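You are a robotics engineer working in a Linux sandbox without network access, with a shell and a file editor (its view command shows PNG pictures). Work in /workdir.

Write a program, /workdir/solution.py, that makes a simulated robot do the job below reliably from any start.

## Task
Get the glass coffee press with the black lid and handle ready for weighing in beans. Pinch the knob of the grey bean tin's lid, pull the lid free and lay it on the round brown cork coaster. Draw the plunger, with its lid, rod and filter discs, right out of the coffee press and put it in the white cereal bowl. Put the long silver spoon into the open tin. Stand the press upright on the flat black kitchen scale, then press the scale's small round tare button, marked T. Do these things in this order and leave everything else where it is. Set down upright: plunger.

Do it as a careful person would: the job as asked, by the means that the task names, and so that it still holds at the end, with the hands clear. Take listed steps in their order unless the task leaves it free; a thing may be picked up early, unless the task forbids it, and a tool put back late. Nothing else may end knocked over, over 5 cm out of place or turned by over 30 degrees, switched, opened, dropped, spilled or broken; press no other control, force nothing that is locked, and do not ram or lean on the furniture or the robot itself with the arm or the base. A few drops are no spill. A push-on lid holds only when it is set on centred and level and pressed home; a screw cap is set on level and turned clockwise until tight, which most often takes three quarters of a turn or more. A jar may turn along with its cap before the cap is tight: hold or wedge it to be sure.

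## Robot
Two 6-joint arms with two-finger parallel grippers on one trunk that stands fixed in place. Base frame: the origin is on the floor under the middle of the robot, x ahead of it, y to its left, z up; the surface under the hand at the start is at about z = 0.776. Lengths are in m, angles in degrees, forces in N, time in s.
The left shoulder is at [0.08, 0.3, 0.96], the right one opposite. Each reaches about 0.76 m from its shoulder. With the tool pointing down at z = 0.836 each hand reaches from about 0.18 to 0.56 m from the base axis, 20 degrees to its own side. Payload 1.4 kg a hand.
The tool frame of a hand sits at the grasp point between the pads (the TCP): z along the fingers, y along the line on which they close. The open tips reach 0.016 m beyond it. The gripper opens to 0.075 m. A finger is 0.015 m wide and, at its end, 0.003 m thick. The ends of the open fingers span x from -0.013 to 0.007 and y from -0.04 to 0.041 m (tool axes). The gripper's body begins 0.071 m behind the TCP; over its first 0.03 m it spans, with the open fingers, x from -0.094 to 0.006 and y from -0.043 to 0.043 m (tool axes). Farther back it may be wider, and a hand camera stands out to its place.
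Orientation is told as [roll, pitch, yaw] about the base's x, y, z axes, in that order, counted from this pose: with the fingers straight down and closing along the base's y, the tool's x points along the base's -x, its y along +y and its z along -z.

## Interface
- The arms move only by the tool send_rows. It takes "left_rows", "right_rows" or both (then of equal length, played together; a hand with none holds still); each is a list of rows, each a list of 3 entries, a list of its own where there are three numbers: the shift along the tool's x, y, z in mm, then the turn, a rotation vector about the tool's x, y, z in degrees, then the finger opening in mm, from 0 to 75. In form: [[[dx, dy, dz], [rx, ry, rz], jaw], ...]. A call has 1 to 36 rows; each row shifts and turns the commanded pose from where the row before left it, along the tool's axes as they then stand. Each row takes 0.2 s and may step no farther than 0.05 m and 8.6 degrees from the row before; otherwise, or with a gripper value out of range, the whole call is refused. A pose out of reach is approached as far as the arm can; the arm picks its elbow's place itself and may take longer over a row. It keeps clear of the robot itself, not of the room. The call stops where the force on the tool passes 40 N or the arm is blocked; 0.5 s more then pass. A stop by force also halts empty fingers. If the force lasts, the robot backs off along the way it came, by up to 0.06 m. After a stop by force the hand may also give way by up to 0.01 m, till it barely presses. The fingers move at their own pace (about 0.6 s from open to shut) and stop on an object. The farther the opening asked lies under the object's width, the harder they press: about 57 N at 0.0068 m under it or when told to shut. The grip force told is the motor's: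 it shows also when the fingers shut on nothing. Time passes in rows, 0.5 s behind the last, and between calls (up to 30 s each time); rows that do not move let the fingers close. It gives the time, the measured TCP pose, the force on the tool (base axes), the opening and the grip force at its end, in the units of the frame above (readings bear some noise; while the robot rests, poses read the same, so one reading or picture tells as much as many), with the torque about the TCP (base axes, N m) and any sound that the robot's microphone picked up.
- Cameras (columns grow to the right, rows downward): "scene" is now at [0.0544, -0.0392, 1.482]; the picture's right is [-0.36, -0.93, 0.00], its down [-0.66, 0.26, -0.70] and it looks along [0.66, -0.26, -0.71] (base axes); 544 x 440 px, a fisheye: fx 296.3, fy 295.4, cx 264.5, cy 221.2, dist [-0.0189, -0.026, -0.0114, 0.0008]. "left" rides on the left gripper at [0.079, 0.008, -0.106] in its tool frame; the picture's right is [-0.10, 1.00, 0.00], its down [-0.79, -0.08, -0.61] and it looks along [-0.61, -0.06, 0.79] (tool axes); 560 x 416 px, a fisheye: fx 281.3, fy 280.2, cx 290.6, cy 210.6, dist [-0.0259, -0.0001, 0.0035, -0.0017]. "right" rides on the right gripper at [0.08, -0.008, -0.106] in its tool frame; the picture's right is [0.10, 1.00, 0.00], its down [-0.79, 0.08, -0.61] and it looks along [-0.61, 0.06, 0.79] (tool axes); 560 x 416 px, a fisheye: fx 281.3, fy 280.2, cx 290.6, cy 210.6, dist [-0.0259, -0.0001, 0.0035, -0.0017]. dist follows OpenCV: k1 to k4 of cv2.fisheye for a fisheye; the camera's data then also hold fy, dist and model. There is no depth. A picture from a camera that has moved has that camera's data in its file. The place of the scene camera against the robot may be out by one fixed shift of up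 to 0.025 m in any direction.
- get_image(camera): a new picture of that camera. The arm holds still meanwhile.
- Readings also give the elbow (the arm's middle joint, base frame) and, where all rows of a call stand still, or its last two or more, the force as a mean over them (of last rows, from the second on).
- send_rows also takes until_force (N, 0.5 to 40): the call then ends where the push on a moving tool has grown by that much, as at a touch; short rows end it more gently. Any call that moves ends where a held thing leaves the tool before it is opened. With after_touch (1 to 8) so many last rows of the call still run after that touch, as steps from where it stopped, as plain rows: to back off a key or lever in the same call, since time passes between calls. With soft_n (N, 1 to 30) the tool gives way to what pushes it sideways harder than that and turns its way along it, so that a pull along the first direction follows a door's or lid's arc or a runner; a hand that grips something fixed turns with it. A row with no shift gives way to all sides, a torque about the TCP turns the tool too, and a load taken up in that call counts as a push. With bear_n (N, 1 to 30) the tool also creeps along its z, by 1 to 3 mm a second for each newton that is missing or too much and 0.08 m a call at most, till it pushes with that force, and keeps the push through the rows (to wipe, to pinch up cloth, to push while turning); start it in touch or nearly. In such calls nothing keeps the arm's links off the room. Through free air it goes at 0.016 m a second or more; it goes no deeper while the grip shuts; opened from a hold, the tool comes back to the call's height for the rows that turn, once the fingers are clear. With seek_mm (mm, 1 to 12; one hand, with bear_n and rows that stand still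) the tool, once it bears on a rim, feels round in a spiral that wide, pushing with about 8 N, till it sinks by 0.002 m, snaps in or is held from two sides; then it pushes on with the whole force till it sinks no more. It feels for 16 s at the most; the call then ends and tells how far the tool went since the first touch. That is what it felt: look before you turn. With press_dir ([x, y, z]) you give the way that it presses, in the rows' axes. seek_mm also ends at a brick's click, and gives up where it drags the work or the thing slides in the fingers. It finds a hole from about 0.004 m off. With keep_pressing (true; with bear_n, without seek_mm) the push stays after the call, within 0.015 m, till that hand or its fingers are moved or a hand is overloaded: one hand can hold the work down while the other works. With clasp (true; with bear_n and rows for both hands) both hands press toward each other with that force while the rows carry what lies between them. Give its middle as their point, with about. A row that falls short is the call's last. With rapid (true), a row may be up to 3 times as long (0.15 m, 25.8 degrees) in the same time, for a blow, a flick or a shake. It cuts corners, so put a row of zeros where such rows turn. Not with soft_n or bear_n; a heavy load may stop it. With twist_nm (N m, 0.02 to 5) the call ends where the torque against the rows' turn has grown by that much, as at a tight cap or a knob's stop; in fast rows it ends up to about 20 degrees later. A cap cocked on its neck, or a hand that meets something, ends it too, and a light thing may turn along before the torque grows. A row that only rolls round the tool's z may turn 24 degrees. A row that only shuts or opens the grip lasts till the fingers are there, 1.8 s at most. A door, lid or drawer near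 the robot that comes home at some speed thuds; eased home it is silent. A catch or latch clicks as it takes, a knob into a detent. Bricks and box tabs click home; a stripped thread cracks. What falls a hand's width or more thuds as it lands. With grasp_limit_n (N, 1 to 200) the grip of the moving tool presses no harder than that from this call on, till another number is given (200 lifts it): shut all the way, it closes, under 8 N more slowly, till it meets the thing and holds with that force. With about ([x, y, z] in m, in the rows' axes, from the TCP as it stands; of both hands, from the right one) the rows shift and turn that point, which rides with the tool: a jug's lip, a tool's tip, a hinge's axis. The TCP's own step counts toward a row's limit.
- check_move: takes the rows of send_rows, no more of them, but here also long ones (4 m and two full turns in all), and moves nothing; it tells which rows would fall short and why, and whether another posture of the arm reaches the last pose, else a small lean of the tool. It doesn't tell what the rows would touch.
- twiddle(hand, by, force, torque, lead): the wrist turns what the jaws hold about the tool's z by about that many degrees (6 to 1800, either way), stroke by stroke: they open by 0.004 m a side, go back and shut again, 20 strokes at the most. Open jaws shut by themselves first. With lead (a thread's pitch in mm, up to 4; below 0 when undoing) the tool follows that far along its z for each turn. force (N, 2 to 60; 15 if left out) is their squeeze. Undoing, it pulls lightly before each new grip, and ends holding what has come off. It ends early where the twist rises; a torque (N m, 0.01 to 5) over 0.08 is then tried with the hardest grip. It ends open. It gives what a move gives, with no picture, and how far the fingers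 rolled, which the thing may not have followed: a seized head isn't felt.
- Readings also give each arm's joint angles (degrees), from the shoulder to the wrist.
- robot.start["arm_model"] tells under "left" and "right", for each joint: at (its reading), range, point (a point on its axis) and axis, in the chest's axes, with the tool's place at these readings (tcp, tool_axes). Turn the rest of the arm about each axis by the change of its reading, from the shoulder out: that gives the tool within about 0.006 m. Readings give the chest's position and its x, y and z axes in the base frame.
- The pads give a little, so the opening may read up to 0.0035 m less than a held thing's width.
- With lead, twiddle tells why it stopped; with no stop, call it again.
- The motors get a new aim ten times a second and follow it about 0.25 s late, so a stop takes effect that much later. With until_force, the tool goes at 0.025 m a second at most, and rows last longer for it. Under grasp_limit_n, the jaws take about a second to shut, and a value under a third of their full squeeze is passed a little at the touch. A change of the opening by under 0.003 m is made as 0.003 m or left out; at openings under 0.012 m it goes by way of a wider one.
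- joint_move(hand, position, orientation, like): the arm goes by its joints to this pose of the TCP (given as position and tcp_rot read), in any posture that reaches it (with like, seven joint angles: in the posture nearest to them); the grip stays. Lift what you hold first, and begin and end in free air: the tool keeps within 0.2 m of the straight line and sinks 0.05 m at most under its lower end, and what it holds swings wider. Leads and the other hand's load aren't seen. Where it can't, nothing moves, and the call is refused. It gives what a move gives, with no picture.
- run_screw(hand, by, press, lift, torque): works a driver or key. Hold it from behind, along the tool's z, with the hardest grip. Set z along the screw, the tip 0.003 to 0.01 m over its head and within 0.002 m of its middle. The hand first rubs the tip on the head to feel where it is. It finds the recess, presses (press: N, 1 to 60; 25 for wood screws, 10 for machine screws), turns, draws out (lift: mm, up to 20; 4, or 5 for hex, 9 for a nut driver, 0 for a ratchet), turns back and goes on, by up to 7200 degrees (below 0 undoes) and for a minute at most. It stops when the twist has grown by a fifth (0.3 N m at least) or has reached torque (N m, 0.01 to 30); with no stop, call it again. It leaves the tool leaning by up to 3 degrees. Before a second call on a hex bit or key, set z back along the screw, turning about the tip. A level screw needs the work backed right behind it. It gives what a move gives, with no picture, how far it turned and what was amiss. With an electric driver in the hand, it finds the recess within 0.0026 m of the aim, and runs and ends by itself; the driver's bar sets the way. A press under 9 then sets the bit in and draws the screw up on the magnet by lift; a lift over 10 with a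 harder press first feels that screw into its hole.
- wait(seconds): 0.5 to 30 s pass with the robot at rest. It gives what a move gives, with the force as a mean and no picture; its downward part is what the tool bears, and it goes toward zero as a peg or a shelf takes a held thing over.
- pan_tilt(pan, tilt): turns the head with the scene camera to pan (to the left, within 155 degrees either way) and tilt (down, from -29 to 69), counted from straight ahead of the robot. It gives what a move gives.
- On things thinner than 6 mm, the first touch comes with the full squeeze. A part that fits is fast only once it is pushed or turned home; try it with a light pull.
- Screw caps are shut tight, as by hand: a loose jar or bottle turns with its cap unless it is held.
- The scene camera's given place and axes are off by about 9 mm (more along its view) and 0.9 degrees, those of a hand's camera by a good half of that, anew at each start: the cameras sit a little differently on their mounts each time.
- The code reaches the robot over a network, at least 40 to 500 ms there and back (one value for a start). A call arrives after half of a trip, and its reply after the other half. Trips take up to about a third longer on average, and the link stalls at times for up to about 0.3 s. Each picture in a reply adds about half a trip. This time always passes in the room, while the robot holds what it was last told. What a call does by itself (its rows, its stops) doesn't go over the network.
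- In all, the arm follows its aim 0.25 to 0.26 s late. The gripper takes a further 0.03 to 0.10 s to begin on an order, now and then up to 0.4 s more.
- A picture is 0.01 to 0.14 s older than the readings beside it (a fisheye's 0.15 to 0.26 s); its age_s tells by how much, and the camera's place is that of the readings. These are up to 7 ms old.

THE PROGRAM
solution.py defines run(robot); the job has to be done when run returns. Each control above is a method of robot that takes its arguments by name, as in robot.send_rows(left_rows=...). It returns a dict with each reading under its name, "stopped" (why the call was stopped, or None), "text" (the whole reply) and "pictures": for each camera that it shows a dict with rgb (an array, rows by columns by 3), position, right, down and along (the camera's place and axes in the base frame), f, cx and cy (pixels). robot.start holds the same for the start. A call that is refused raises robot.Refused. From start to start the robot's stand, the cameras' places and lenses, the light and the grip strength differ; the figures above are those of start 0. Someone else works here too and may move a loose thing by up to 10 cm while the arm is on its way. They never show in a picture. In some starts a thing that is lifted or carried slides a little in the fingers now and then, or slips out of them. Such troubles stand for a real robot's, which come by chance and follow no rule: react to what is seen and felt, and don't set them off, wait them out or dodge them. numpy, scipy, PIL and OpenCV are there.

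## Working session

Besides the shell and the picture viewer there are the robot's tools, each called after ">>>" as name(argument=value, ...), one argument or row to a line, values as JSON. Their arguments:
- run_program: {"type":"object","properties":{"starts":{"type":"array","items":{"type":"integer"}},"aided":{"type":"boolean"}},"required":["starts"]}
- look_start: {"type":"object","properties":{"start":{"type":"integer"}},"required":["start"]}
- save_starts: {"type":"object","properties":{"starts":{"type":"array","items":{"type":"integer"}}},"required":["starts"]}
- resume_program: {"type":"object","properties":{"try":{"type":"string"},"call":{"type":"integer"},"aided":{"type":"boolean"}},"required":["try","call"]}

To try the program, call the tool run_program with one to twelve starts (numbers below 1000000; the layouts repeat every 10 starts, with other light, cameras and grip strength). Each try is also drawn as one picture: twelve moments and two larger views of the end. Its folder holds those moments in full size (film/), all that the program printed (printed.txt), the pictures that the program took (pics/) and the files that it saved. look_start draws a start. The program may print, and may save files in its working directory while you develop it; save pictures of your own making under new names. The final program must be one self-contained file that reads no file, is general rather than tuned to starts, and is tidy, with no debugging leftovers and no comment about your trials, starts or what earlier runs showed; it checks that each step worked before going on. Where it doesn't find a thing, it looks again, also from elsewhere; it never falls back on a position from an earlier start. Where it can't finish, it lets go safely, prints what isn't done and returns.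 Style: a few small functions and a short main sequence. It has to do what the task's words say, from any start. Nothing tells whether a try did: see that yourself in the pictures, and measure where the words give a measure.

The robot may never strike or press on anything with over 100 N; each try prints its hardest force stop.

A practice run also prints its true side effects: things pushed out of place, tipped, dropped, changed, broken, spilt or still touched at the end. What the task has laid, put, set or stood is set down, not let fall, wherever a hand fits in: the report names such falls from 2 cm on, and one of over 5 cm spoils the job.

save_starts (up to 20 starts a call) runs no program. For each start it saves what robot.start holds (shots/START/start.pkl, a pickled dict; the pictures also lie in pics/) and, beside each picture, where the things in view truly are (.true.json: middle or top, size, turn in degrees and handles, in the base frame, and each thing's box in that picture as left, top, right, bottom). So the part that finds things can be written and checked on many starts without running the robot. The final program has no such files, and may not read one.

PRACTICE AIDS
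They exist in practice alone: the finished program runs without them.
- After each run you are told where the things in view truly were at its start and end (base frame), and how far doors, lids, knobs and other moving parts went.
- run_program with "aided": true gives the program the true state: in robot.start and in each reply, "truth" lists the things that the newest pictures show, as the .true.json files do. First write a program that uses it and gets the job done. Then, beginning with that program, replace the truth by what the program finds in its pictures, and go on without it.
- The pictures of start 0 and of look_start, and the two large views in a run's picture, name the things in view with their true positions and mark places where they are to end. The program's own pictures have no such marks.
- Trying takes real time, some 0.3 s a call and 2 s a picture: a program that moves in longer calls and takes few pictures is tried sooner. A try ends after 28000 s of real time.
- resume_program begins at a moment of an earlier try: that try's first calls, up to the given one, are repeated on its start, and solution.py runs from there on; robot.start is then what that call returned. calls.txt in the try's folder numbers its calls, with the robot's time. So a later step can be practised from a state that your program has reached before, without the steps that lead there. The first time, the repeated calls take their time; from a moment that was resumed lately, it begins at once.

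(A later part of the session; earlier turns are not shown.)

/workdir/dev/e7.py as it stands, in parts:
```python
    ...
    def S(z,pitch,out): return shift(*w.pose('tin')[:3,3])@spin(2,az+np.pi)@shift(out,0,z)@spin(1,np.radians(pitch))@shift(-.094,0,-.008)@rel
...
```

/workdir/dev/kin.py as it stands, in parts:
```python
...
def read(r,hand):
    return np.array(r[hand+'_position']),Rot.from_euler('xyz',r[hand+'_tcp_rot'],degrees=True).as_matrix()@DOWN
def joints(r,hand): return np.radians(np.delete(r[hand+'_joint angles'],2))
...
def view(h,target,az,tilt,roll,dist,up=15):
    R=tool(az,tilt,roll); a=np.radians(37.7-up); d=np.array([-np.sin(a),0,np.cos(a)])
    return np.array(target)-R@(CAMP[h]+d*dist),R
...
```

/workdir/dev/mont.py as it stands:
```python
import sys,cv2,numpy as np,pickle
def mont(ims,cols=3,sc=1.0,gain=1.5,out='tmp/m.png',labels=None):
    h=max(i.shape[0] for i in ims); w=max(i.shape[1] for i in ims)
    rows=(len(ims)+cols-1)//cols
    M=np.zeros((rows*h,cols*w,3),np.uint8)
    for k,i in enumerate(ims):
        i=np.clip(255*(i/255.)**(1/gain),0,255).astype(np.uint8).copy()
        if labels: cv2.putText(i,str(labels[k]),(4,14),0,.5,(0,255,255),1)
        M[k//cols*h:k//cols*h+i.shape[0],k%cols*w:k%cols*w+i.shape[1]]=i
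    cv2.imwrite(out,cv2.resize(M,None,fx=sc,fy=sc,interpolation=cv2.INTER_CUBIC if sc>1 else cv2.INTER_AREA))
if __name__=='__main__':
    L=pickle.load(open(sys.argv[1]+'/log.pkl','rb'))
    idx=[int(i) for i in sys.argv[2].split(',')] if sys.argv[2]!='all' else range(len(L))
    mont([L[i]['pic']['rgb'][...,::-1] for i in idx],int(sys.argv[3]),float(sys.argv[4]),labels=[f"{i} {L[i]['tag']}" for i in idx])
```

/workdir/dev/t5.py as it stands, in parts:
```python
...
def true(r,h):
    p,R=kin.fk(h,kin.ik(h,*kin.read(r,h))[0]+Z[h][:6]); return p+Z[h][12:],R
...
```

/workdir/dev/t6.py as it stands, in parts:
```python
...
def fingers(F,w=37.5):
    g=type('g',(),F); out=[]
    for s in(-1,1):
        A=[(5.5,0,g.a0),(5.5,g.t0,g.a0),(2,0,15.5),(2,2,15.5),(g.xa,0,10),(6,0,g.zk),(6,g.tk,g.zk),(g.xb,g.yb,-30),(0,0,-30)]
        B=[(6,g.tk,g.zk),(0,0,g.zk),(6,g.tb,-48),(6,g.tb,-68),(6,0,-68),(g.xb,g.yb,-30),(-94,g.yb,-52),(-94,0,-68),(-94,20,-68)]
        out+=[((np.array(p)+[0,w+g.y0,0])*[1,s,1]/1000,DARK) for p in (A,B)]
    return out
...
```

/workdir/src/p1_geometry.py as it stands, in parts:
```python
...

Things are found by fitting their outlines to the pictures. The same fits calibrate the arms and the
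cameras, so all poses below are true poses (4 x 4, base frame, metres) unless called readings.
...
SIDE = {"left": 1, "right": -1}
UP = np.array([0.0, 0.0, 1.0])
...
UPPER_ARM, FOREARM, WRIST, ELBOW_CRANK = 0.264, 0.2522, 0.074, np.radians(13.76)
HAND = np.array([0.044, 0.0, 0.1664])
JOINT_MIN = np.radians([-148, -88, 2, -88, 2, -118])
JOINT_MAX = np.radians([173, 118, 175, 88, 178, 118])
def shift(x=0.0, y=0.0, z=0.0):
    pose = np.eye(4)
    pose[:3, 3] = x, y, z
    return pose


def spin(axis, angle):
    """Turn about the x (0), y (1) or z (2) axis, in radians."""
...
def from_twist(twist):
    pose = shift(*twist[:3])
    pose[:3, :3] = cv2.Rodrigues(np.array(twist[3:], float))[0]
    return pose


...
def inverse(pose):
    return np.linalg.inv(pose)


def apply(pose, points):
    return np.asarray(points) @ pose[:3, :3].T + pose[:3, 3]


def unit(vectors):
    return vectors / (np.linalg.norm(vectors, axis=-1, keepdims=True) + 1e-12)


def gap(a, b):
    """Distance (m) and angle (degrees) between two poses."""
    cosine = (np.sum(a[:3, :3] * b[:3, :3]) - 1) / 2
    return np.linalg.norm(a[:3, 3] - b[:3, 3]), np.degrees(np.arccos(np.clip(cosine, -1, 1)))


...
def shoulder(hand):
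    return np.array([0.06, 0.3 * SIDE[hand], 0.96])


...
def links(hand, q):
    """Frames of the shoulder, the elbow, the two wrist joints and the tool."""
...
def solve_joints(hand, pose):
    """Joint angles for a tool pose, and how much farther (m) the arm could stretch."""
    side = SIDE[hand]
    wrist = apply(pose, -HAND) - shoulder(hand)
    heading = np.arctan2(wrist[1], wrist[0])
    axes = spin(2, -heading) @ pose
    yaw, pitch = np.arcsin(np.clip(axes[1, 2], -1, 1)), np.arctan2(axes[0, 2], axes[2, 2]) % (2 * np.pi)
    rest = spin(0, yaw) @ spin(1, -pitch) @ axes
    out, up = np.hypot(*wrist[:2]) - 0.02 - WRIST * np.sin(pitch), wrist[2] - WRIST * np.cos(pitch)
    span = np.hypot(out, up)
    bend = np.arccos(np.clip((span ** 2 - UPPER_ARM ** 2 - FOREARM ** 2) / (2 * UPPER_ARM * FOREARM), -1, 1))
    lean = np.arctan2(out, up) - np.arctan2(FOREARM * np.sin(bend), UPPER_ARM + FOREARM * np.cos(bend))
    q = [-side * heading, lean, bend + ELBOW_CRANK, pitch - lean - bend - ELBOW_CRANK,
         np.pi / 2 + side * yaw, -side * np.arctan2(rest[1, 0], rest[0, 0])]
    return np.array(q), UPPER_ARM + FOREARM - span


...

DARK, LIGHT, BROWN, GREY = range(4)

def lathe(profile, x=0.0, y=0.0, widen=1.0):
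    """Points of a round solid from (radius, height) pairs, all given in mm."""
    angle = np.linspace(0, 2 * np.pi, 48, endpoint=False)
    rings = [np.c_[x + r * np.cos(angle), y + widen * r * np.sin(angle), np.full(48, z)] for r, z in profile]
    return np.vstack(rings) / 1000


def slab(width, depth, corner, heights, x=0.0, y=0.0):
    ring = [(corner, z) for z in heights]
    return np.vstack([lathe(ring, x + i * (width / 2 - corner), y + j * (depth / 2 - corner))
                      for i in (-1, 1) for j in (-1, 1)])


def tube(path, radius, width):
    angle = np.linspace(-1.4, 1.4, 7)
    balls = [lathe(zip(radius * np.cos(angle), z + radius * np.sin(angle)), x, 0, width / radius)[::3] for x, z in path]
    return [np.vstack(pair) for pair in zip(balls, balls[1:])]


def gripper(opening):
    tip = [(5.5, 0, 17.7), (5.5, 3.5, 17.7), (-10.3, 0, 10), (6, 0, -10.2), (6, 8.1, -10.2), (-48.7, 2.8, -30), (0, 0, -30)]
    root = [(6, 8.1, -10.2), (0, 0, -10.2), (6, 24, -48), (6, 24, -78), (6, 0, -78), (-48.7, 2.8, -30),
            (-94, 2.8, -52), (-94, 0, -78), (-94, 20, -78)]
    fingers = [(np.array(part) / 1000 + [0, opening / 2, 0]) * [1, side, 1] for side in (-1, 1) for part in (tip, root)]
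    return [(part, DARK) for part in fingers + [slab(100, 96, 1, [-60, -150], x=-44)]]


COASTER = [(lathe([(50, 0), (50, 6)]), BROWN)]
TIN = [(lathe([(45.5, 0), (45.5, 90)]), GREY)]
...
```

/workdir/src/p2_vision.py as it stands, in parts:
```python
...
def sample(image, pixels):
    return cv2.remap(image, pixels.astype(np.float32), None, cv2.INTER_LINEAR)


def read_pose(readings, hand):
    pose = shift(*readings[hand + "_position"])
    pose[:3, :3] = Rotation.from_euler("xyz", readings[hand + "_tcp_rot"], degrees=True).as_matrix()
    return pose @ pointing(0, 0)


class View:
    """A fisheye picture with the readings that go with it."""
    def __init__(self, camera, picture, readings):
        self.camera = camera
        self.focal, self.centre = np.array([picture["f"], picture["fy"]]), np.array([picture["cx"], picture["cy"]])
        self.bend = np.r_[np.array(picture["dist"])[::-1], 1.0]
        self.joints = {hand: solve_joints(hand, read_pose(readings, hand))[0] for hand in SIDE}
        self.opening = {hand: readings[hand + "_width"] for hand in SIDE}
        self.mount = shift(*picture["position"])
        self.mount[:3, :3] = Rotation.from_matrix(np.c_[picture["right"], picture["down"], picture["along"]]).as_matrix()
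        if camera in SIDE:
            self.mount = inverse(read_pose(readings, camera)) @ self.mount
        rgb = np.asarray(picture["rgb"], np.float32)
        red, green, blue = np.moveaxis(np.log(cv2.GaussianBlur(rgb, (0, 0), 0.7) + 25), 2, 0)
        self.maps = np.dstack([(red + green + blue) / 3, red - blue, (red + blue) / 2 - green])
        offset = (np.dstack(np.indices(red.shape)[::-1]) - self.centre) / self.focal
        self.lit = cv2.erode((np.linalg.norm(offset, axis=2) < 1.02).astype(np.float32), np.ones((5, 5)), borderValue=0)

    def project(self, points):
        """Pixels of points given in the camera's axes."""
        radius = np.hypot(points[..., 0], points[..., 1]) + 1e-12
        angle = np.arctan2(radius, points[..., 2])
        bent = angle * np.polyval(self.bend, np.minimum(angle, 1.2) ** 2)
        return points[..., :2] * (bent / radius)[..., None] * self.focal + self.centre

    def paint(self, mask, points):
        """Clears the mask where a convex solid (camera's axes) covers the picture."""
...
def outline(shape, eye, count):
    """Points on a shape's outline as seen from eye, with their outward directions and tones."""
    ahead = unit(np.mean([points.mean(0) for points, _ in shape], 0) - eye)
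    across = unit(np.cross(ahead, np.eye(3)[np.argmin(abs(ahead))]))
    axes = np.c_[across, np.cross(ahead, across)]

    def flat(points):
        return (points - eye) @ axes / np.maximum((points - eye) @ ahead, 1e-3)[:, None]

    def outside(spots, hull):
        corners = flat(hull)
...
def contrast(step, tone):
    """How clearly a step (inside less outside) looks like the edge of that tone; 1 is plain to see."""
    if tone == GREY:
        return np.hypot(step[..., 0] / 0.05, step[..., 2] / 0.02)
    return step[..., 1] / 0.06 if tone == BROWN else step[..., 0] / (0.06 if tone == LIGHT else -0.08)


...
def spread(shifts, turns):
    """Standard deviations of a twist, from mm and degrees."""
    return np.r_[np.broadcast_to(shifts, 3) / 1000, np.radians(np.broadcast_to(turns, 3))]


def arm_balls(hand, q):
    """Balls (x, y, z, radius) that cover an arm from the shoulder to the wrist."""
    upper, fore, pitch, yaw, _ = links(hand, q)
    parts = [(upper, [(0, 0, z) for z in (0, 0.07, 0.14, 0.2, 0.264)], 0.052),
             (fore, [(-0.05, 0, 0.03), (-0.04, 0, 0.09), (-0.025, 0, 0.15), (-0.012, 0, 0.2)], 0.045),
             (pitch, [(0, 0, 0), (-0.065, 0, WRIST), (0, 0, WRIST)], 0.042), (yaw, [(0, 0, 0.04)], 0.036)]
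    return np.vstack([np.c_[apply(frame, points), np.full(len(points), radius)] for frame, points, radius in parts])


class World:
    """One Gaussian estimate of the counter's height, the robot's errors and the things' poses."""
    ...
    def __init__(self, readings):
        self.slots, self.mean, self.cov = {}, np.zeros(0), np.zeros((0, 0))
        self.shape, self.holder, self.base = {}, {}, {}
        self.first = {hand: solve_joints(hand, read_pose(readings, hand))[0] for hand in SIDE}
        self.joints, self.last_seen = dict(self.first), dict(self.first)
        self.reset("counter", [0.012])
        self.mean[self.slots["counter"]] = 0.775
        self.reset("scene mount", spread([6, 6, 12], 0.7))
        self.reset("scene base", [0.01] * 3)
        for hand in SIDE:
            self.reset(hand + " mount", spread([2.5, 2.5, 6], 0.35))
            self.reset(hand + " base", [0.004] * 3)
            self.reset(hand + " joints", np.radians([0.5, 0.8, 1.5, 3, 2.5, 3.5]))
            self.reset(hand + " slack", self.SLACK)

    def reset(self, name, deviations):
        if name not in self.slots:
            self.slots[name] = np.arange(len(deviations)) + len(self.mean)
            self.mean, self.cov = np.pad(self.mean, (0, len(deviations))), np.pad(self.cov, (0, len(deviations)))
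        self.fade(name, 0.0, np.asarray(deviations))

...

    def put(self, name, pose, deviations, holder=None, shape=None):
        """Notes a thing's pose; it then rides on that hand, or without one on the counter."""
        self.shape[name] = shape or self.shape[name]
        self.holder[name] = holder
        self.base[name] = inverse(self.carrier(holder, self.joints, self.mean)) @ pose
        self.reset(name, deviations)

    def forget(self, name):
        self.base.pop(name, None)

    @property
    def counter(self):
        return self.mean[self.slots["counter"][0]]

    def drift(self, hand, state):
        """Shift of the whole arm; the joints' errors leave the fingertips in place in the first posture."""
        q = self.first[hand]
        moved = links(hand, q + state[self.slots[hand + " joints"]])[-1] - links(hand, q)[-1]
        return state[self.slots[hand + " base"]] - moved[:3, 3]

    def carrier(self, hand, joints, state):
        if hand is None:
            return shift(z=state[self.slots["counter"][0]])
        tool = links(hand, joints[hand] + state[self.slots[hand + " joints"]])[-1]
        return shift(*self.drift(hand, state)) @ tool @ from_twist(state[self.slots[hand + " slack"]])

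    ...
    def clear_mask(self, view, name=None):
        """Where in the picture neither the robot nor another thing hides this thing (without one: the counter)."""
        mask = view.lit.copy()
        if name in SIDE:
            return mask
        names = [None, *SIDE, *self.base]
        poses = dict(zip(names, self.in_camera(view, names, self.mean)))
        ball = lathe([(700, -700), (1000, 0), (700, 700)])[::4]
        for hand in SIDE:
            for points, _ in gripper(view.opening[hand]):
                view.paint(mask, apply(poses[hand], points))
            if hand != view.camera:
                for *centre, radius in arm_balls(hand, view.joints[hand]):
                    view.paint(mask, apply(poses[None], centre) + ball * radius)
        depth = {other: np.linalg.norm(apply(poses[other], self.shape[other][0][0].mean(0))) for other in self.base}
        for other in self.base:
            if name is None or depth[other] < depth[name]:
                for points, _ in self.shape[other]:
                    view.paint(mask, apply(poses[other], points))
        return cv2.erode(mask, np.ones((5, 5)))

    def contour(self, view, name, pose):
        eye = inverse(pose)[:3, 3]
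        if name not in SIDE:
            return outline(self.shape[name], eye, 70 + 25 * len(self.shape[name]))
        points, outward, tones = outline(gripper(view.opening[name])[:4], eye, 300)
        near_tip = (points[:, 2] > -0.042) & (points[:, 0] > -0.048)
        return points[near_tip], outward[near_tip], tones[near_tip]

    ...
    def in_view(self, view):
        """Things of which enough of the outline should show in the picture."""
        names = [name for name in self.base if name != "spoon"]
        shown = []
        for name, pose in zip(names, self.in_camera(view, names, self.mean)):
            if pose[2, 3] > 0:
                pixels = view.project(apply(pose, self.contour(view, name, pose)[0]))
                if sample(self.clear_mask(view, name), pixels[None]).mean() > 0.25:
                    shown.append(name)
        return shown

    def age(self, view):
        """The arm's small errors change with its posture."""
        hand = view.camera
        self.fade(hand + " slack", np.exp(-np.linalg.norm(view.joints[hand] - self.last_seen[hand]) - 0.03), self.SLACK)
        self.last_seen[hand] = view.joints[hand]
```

View /workdir/tmp/m.png

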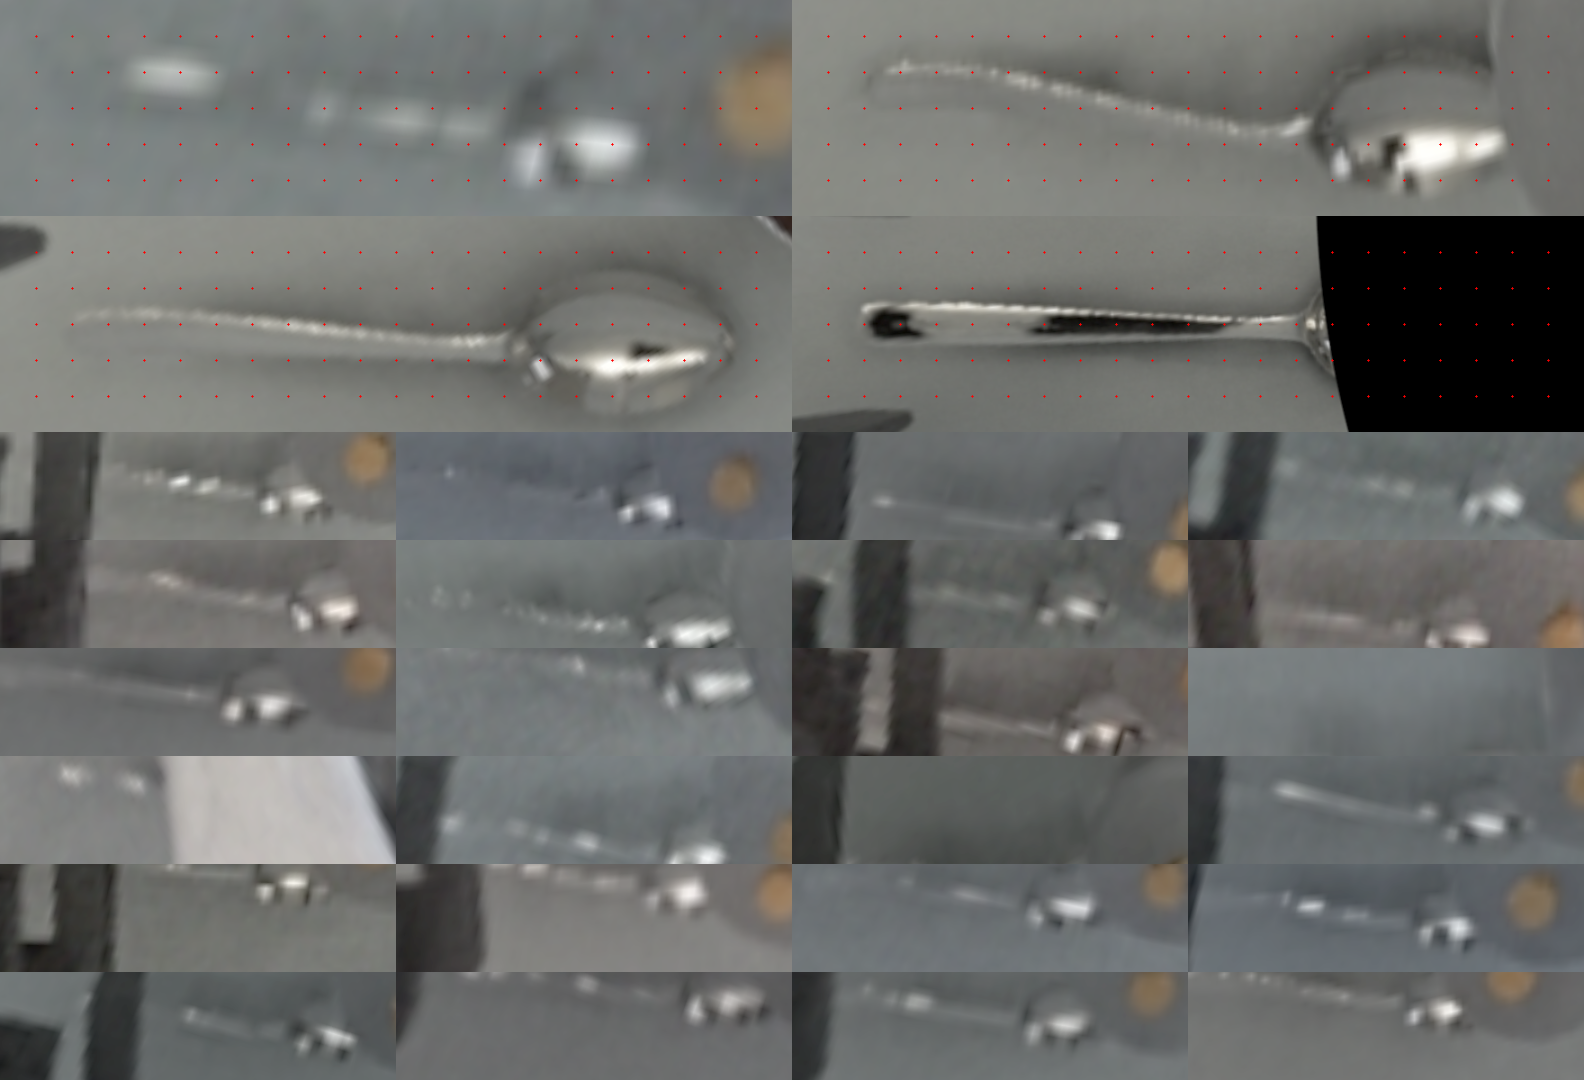

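```bash
cd /workdir && python3 - <<'EOF'
import re
s=open('src/p1_geometry.py').read()
s=s.replace("DARK, LIGHT, BROWN, GREY = range(4)","DARK, LIGHT, BROWN, GREY, UNSEEN = range(5)")
s=s[:s.index("COASTER = ")]+'''# The lid and the plunger have their origin in the knob, all other things in the middle of their foot.
SHAPES = {
    "coaster": [(lathe([(50, 0), (50, 6)]), BROWN)],
    "tin": [(lathe([(45.5, 0), (45.5, 90)]), GREY)],
    "lid": [(lathe([(6, -5), (10.6, -2), (10.6, 2.6), (8, 4.5)]), BROWN), (lathe([(5, -13), (5, -5)]), BROWN),
            (lathe([(48, -38.5), (48, -23.5), (42, -17.5), (5, -13)]), GREY)],
    "plunger": [(lathe([(5, -11), (14.3, -5.7), (15.3, 6), (10, 9.5)]), DARK),
                (lathe([(48.6, -42.3), (48.6, -31), (42, -27), (3, -25)]), DARK), (lathe([(43.5, -58), (43.5, -42)]), DARK),
                (lathe([(2, -180), (2, -120), (2, -58)]), UNSEEN), (lathe([(43, -193), (43, -180)]), UNSEEN)],
    "press": [(lathe([(46, 0), (49, 4), (49, 48.2)]), DARK), (lathe([(48.8, 127.2), (48.8, 148.7)]), DARK),
              *((part, DARK) for part in tube([(50, 141.4), (81, 141.4), (92, 136.4), (97, 125.4),
                                               (97, 58.7), (92, 47.7), (81, 42.7), (50, 42.7)], 6.8, 10.1)),
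              (lathe([(47, 48), (47, 90), (47, 173)]), UNSEEN)],
    "bowl": [(lathe([(28.5, 0), (46.2, 12), (61.3, 28), (71.2, 48), (74.9, 66), (73.9, 68)]), LIGHT)],
    "scale": [(slab(62.6, 25.7, 0.1, [18], y=-85), LIGHT), (slab(170, 220, 20.5, [2.4, 18]), DARK)],
    "spoon": [(lathe([(12, 0), (30, 12)], x=64, widen=0.65), GREY), (slab(128, 12, 5, [0, 16], x=-30), GREY)],
}
'''
open('src/p1_geometry.py','w').write(s)

s=open('src/p2_vision.py').read()
s=s.replace('''        offset = (np.dstack(np.indices''','''        grey = np.clip((self.maps[..., 0] - 3.2) * 100, 0, 255)
        self.glint = np.tanh(abs(grey - cv2.medianBlur(np.round(grey).astype(np.uint8), 31)) / 8)
        offset = (np.dstack(np.indices''')
s=s.replace('''    ahead = unit(np.mean([points''','''    shape = [part for part in shape if part[1] != UNSEEN]
    ahead = unit(np.mean([points''')
s=s.replace("        self.shape, self.holder, self.base = {}, {}, {}\n","        self.holder, self.base = {}, {}\n")
a=s.index("    def put(self"); b=s.index("    @property")
s=s[:a]+'''    def put(self, name, holder, seat, deviations):
        """Notes a thing's pose on what carries it: a hand, another thing or the counter."""
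        self.holder[name], self.base[name] = holder, seat
        self.reset(name, deviations)

    def forget(self, name):
        self.holder.pop(name, None)

    def known(self, name):
        return name in (*SIDE, "counter") or (name in self.holder and self.known(self.holder[name]))

    def riders(self, name):
        return [other for other, holder in self.holder.items() if holder == name]

    @property
    def things(self):
        return [name for name in self.holder if self.known(name)]

'''+s[b:]
a=s.index("    def carrier(self"); b=s.index("    def contour(")
s=s[:a]+'''    def seat(self, name, state=None):
        return self.base[name] @ from_twist((self.mean if state is None else state)[self.slots[name]])

    def pose(self, name, state=None):
        """Pose of the base, the counter, a hand's tool or a thing."""
        state = self.mean if state is None else state
        if name in SIDE:
            tool = links(name, self.joints[name] + state[self.slots[name + " joints"]])[-1]
            return shift(*self.drift(name, state)) @ tool @ from_twist(state[self.slots[name + " slack"]])
        if name in SHAPES:
            return self.pose(self.holder[name], state) @ self.seat(name, state)
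        return shift(z=state[self.slots[name][0]]) if name == "counter" else shift()

    def joints_for(self, hand, pose):
        """The joint readings at which the tool truly has this pose."""
        pose = shift(*-self.drift(hand, self.mean)) @ pose @ from_twist(-self.mean[self.slots[hand + " slack"]])
        return solve_joints(hand, pose) - self.mean[self.slots[hand + " joints"]]

    def in_camera(self, view, names, state):
        stand = self.pose(view.camera, state) if view.camera in SIDE else shift(*state[self.slots["scene base"]])
        camera = inverse(stand @ view.mount @ from_twist(state[self.slots[view.camera + " mount"]]))
        return [camera @ self.pose(name, state) for name in names]

    def clear_mask(self, view, name=None):
        """Where neither the robot nor another thing hides this thing's outline (without one: the counter)."""
        mask = view.lit.copy()
        if name in SIDE:
            return mask
        names = ["base", *SIDE, *self.things]
        poses = dict(zip(names, self.in_camera(view, names, self.mean)))
        ball = lathe([(700, -700), (1000, 0), (700, 700)])[::4]
        for hand in SIDE:
            for points, _ in gripper(view.opening[hand]):
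                view.paint(mask, apply(poses[hand], points))
            if hand != view.camera:
                for *centre, radius in arm_balls(hand, self.joints[hand]):
                    view.paint(mask, apply(poses["base"], centre) + ball * radius)
        for other in set(self.things) - {name}:
            in_front = name in (None, self.holder[other]) or (
                other != self.holder[name] and np.linalg.norm(poses[other][:3, 3]) < np.linalg.norm(poses[name][:3, 3]))
            for points, tone in SHAPES[other]:
                if (in_front and tone != UNSEEN) or (name and tone == DARK and name in ("press", "plunger", "scale")):
                    view.paint(mask, apply(poses[other], points))
        return cv2.erode(mask, np.ones((5, 5)))

'''+s[b:]
s=s.replace("outline(self.shape[name], eye, 70 + 25 * len(self.shape[name]))","outline(SHAPES[name], eye, 70 + 25 * len(SHAPES[name]))")
s=s.replace("        self.joints = {hand: solve_joints(hand, read_pose(readings, hand))[0] for hand in SIDE}\n        self.opening","        self.opening")
s=s.replace("solve_joints(hand, read_pose(readings, hand))[0]","solve_joints(hand, read_pose(readings, hand))")
s=s.replace("for name in self.base if name != \"spoon\"","for name in self.things if name != \"spoon\"")
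s=s.replace('''    def age(self, view):
        """The arm's small errors change with its posture."""
        hand = view.camera
''','''    def age(self, hand):
        """The arm's small errors change with its posture."""
''').replace("view.joints[hand]","self.joints[hand]")
s=s.replace('''    """Balls (x, y, z, radius) that cover an arm from the shoulder to the wrist."""
    upper, fore, pitch, yaw, _ = links(hand, q)''','''    """Balls (x, y, z, radius) that cover an arm with its camera, up to the fingers."""
    upper, fore, pitch, yaw, tool = links(hand, q)''')
s=s.replace("(yaw, [(0, 0, 0.04)], 0.036)]","""(yaw, [(0, 0, 0.04)], 0.036),
             (tool, [(-0.02, 0, -0.1), (-0.068, 0, -0.1)], 0.044), (tool, [(0.088, 0, -0.122), (0.05, 0, -0.125)], 0.02)]""")
open('src/p2_vision.py','w').write(s)
s=open('src/p1_geometry.py').read()
s=s.replace('"""Joint angles for a tool pose, and how much farther (m) the arm could stretch."""','"""Joint angles for a tool pose; the elbow comes out straight where it is out of reach."""')
s=s.replace('''    q = [-side * heading, lean, bend + ELBOW_CRANK, pitch - lean - bend - ELBOW_CRANK,
         np.pi / 2 + side * yaw, -side * np.arctan2(rest[1, 0], rest[0, 0])]
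    return np.array(q), UPPER_ARM + FOREARM - span''','''    return np.array([-side * heading, lean, bend + ELBOW_CRANK, pitch - lean - bend - ELBOW_CRANK,
                     np.pi / 2 + side * yaw, -side * np.arctan2(rest[1, 0], rest[0, 0])])''')
s=s.replace("JOINT_MIN = np.radians([-148, -88, 2, -88, 2, -118])","JOINT_MIN = np.radians([-148, -88, 24, -88, 2, -118])")
open('src/p1_geometry.py','w').write(s)
EOF
cat > src/p3_search.py <<'EOF'


# ---------------------------------------------------------------- searching the counter

def square(half, step):
    """Level offsets on a grid."""
    ticks = np.arange(-half, half + step / 2, step)
    return np.array(list(itertools.product(ticks, ticks, [0.0])))


class Search:
    """Scores many poses of one thing in one picture, as a start for the fit of its outline."""

    def __init__(self, world, view, name):
        self.view, self.name = view, name
        self.camera = world.in_camera(view, ["base"], world.mean)[0]
        hidden = np.where(world.clear_mask(view, name if world.known(name) else None) > 0, 0, np.nan).astype(np.float32)
        self.image = view.glint + hidden if name == "spoon" else view.maps + hidden[..., None]
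        self.shape = [(apply(world.seat(rider), points), tone) for rider in world.riders(name) if rider != "spoon"
                      for points, tone in SHAPES[rider]] + SHAPES[name]

    def probe(self, pose, offsets, points):
        """The picture's values at the thing's points (columns), for each offset of its pose (rows)."""
        points = apply(self.camera @ pose, points) + (offsets @ self.camera[:3, :3].T)[:, None]
        return sample(self.image, self.view.project(points.astype(np.float32)))

    def outline_score(self, pose, offsets, rough):
        points, outward, tones = outline(self.shape, inverse(self.camera @ pose)[:3, 3], 40 + 10 * len(self.shape))
        inside, outside = (self.probe(pose, offsets, points + way * outward * (0.007 if rough else 0.004)) for way in (-1, 1))
        steps, clutter, scores = inside - outside, outside - np.roll(outside, 1, 1), []
        for tone in set(tones):
            edge, noise = (np.tanh(contrast(values[:, tones == tone], tone) / 3) for values in (steps, clutter))
            scores.append(np.nan_to_num(edge - 0.5 * abs(noise)).mean(1))
        return np.mean(scores, 0)

    def glint_score(self, pose, offsets, rough):
        """The mirroring spoon has no outline: it shows as glints on its bowl and handle, with none around them."""
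        def glints(points):
            return np.nan_to_num(self.probe(pose, offsets, points), nan=0.15).mean(1)

        bowl = (glints(lathe([(8, 4), (16, 6), (24, 9)], x=64, widen=0.65)[::6])
                - 2 * glints(lathe([(44, 0)], x=64, widen=0.8)[2::4]))
        if rough:
            return bowl
        along = np.linspace(-0.09, 0.03, 16)
        spine = np.c_[along, 0 * along, np.interp(along, [-0.07, 0.02], [0.002, 0.016])]
        handle = sum(weight * glints(spine + [0, y, 0]) for y, weight in ((-0.015, -0.6), (-0.003, 0.5), (0.003, 0.5), (0.015, -0.6)))
        return np.sqrt(np.maximum(bowl, 0) * np.maximum(handle, 0))

    def best(self, poses, offsets, rough, count):
        """The best (score, pose) pairs among these poses at these offsets, each at a place of its own."""
        score = self.glint_score if self.name == "spoon" else self.outline_score
        scores = np.array([score(pose, offsets, rough) for pose in poses])
        places, found = np.array(poses)[:, None, :3, 3] + offsets, []
        for _ in range(count):
            i, k = np.unravel_index(np.argmax(scores), scores.shape)
            found.append((scores[i, k], shift(*offsets[k]) @ poses[i]))
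            scores[np.linalg.norm(places - places[i, k], axis=2) < 0.04] = -1
        return found

    def polish(self, pose, turns, half=0.012):
        pivot = shift(*apply(pose, [0.064 if self.name == "spoon" else 0, 0, 0]))
        poses = [pivot @ spin(2, turn) @ inverse(pivot) @ pose for turn in np.radians(turns)]
        return self.best(poses, square(half, 0.003), False, 1)[0]

    def everywhere(self, stance, rough_turns, fine_turns):
        """Likely (score, pose) pairs within the arms' reach."""
        tiles = [tile for tile in square(1.0, 0.2) + stance[2, 3] * UP
                 if min(np.linalg.norm(tile - shoulder(hand)) for hand in SIDE) < 0.95
                 and unit(apply(self.camera, tile))[2] > 0.5]
        poses = [shift(*tile[:2]) @ spin(2, turn) @ stance for tile in tiles for turn in np.radians(rough_turns)]
        return [self.polish(pose, fine_turns) for _, pose in self.best(poses, square(0.095, 0.01), True, 8)]
EOF
cat > dev/lib.py <<'EOF'
import sys,pickle,glob,time,json
sys.path.insert(0,'/workdir/dev')
from mont import mont
LAST={}
def DEBUG(view,scores): LAST.update(scores)
for f in sorted(glob.glob('/workdir/src/p*.py')): exec(compile(open(f).read(),f,'exec'))
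np.set_printoptions(suppress=True,linewidth=200)
TRUE=dict(press='plunger',tin='bean tin',coaster='coaster',bowl='cereal bowl',scale='kitchen scale',spoon='spoon')
def truepose(T,m):
    z=[T[k]['foot_top_z'][0] for k in ('bean tin','coaster','cereal bowl','kitchen scale') if k in T][0]
    t=T[TRUE[m]]; return shift(*t['centre'][:2],z)@spin(2,np.radians(t['yaw']))
def overlay(w,v,rgb):
    im=rgb[...,::-1].copy(); names=w.things+([v.camera] if v.camera in SIDE else [])
    for n,P in zip(names,w.in_camera(v,names,w.mean)):
        for u,vv in v.project(apply(P,w.contour(v,n,P)[0])):
            if 0<=u<im.shape[1]-1 and 0<=vv<im.shape[0]-1: im[int(round(vv)),int(round(u))]=(0,255,0)
    return im
def fmt(sc): return ' '.join(f'{k}:{a/max(b,1):.2f}/{b}' for k,(a,b,*_) in sc.items())
def shot(s):
    st=pickle.load(open(f'shots/{s}/start.pkl','rb')); th={}
    for f in glob.glob(f'shots/{s}/pics/*.true.json'):
        for t in json.load(open(f))['things']: th[t['name']]=t
    return st,th
EOF
cat > dev/t9.py <<'EOF'
from lib import *
TURNS=dict(coaster=([0],[0]),press=([0],range(0,360,8)),scale=(range(0,360,12),range(-8,9,2)),tin=([0],[0]),bowl=([0],[0]),spoon=([0,60,120],range(0,360,3)))
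for s in range(int(sys.argv[1]),int(sys.argv[2])):
    st,T=shot(s); w=World(st); v=View('scene',st['pictures']['scene'],st)
    w.put('lid','tin',shift(z=.115),spread(.3,.1)); w.put('plunger','press',shift(z=.215),spread(1,.3))
    out=[]
    for m,(a,b) in TURNS.items():
        if TRUE[m] not in T: continue
        P=truepose(T,m); t=time.time(); S=Search(w,v,m)
        pts=np.vstack([p for p,_ in S.shape]); vis=sample(w.clear_mask(v),v.project(apply(S.camera@P,pts))[None]).mean()
        if vis<.6: out.append(f'{m} hid'); continue
        c=S.everywhere(shift(z=w.counter),a,b)
        ok=[gap(P,p)[0]<.055 and (len(b)==1 or gap(P,p)[1]<15) for _,p in c]
        g=max([x for x,o in zip(c,ok) if o],key=lambda x:x[0],default=(0,None)); f=max([x for x,o in zip(c,ok) if not o],key=lambda x:x[0])
        out.append(f'{m} {g[0]:.2f}/{f[0]:.2f}'+('!!%s'%np.round((f[1]-P)[:2,3],2) if f[0]>g[0] else '')+(' %.1fs'%(time.time()-t) if s%30==0 else ''))
        if g[1] is not None and m!='spoon': w.put(m,'counter',shift(z=-w.counter)@g[1],spread([5,5,.1],[.01,.01,3]))
    print(s,' | '.join(out),flush=True)
EOF
export OMP_NUM_THREADS=1; python3 dev/t9.py 0 16 > tmp/a.txt & python3 dev/t9.py 30 46 > tmp/b.txt; wait; cat tmp/a.txt tmp/b.txt
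```

```text
0 coaster 0.94/0.15 0.1s | press 0.53/0.22 2.5s | scale 0.55/0.31 4.1s | tin 0.63/0.17 0.2s | bowl 0.40/0.25 0.1s | spoon hid
1 coaster 0.93/0.11 | press 0.48/0.19 | scale 0.56/0.29 | tin 0.63/0.17 | bowl hid | spoon hid
2 coaster 0.95/0.15 | press 0.60/0.24 | scale 0.64/0.35 | tin 0.65/0.30 | bowl hid | spoon hid
3 coaster 0.92/0.19 | press 0.59/0.24 | scale 0.56/0.29 | tin 0.66/0.30 | bowl hid | spoon hid
4 coaster 0.93/0.16 | press 0.53/0.19 | scale 0.65/0.35 | tin 0.67/0.19 | bowl hid | spoon 0.00/0.35!![ 0.13 -0.56]
5 coaster 0.93/0.25 | press hid | scale 0.73/0.44 | tin 0.64/0.22 | bowl hid | spoon 0.00/0.38!![-0.06 -0.24]
6 coaster 0.93/0.17 | press 0.57/0.22 | scale 0.62/0.31 | tin 0.65/0.20 | bowl 0.44/0.18 | spoon hid
7 coaster 0.86/0.13 | press 0.57/0.32 | tin 0.68/0.27 | bowl hid | spoon hid
8 coaster 0.93/0.15 | press 0.44/0.26 | scale 0.67/0.38 | tin 0.66/0.15 | bowl hid | spoon 0.00/0.32!![-0.06 -0.47]
9 coaster 0.92/0.26 | press hid | scale hid | tin 0.63/0.23 | bowl hid | spoon 0.00/0.46!![-0.19 -0.38]
10 coaster 0.93/0.17 | press 0.49/0.28 | scale 0.74/0.43 | tin 0.62/0.19 | bowl 0.33/0.32 | spoon hid
11 coaster 0.93/0.18 | press hid | scale hid | tin 0.60/0.31 | bowl hid | spoon 0.00/0.34!![-0.76  0.08]
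12 coaster hid | press 0.52/0.20 | scale 0.59/0.39 | tin hid | bowl 0.49/0.29 | spoon hid
13 coaster 0.93/0.16 | press 0.59/0.37 | scale 0.62/0.33 | tin 0.67/0.29 | bowl hid | spoon hid
14 coaster 0.93/0.13 | press 0.54/0.22 | scale 0.55/0.31 | tin 0.64/0.29 | bowl hid | spoon hid
15 coaster 0.94/0.11 | press 0.57/0.29 | scale 0.76/0.45 | tin 0.63/0.19 | bowl hid | spoon hid
30 coaster 0.92/0.19 0.2s | press 0.51/0.24 2.7s | scale 0.58/0.31 6.1s | tin 0.64/0.22 0.2s | bowl 0.36/0.26 0.2s | spoon hid
31 coaster 0.92/0.11 | press 0.54/0.36 | scale 0.61/0.37 | tin 0.64/0.22 | bowl hid | spoon 0.00/0.29!![-0.67  0.21]
32 coaster 0.88/0.20 | press 0.49/0.21 | scale 0.45/0.33 | tin 0.64/0.17 | bowl hid | spoon hid
33 coaster 0.94/0.13 | press 0.59/0.21 | scale 0.64/0.31 | tin 0.63/0.17 | bowl hid | spoon hid
34 coaster 0.92/0.28 | press hid | scale 0.70/0.43 | tin 0.61/0.21 | bowl hid | spoon 0.00/0.31!![-0.35 -0.39]
35 coaster 0.94/0.14 | press 0.55/0.23 | scale 0.63/0.37 | tin 0.65/0.27 | bowl hid | spoon 0.18/0.33!![-0.14 -1.12]
36 coaster 0.94/0.17 | press 0.48/0.29 | scale 0.59/0.29 | tin 0.67/0.29 | bowl 0.41/0.27 | spoon hid
37 coaster 0.93/0.13 | press 0.59/0.19 | tin 0.67/0.27 | bowl 0.33/0.20 | spoon hid
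38 coaster 0.94/0.12 | press 0.54/0.22 | scale 0.73/0.45 | tin 0.67/0.23 | bowl hid | spoon 0.00/0.47!![-0.04 -0.52]
39 coaster 0.87/0.16 | press 0.00/0.36!![0. 0.] | scale 0.53/0.26 | tin 0.68/0.30 | bowl 0.39/0.25 | spoon hid
40 coaster 0.92/0.15 | press 0.47/0.25 | scale 0.48/0.27 | tin 0.68/0.27 | bowl 0.49/0.21 | spoon hid
41 coaster 0.93/0.18 | press 0.50/0.21 | scale 0.63/0.36 | tin 0.67/0.18 | bowl hid | spoon 0.00/0.34!![-0.06 -0.49]
42 coaster 0.90/0.23 | press 0.56/0.25 | scale 0.60/0.32 | tin 0.65/0.30 | bowl 0.26/0.26!![0.12 1.36] | spoon hid
43 coaster 0.90/0.16 | press 0.54/0.30 | scale 0.51/0.33 | tin 0.65/0.20 | bowl 0.32/0.26 | spoon hid
44 coaster 0.93/0.20 | press 0.60/0.18 | scale 0.55/0.31 | tin 0.65/0.22 | bowl hid | spoon hid
45 coaster 0.94/0.16 | press hid | scale 0.41/0.24 | tin 0.57/0.19 | bowl hid | spoon 0.00/0.57!![-0.14  0.34]
```

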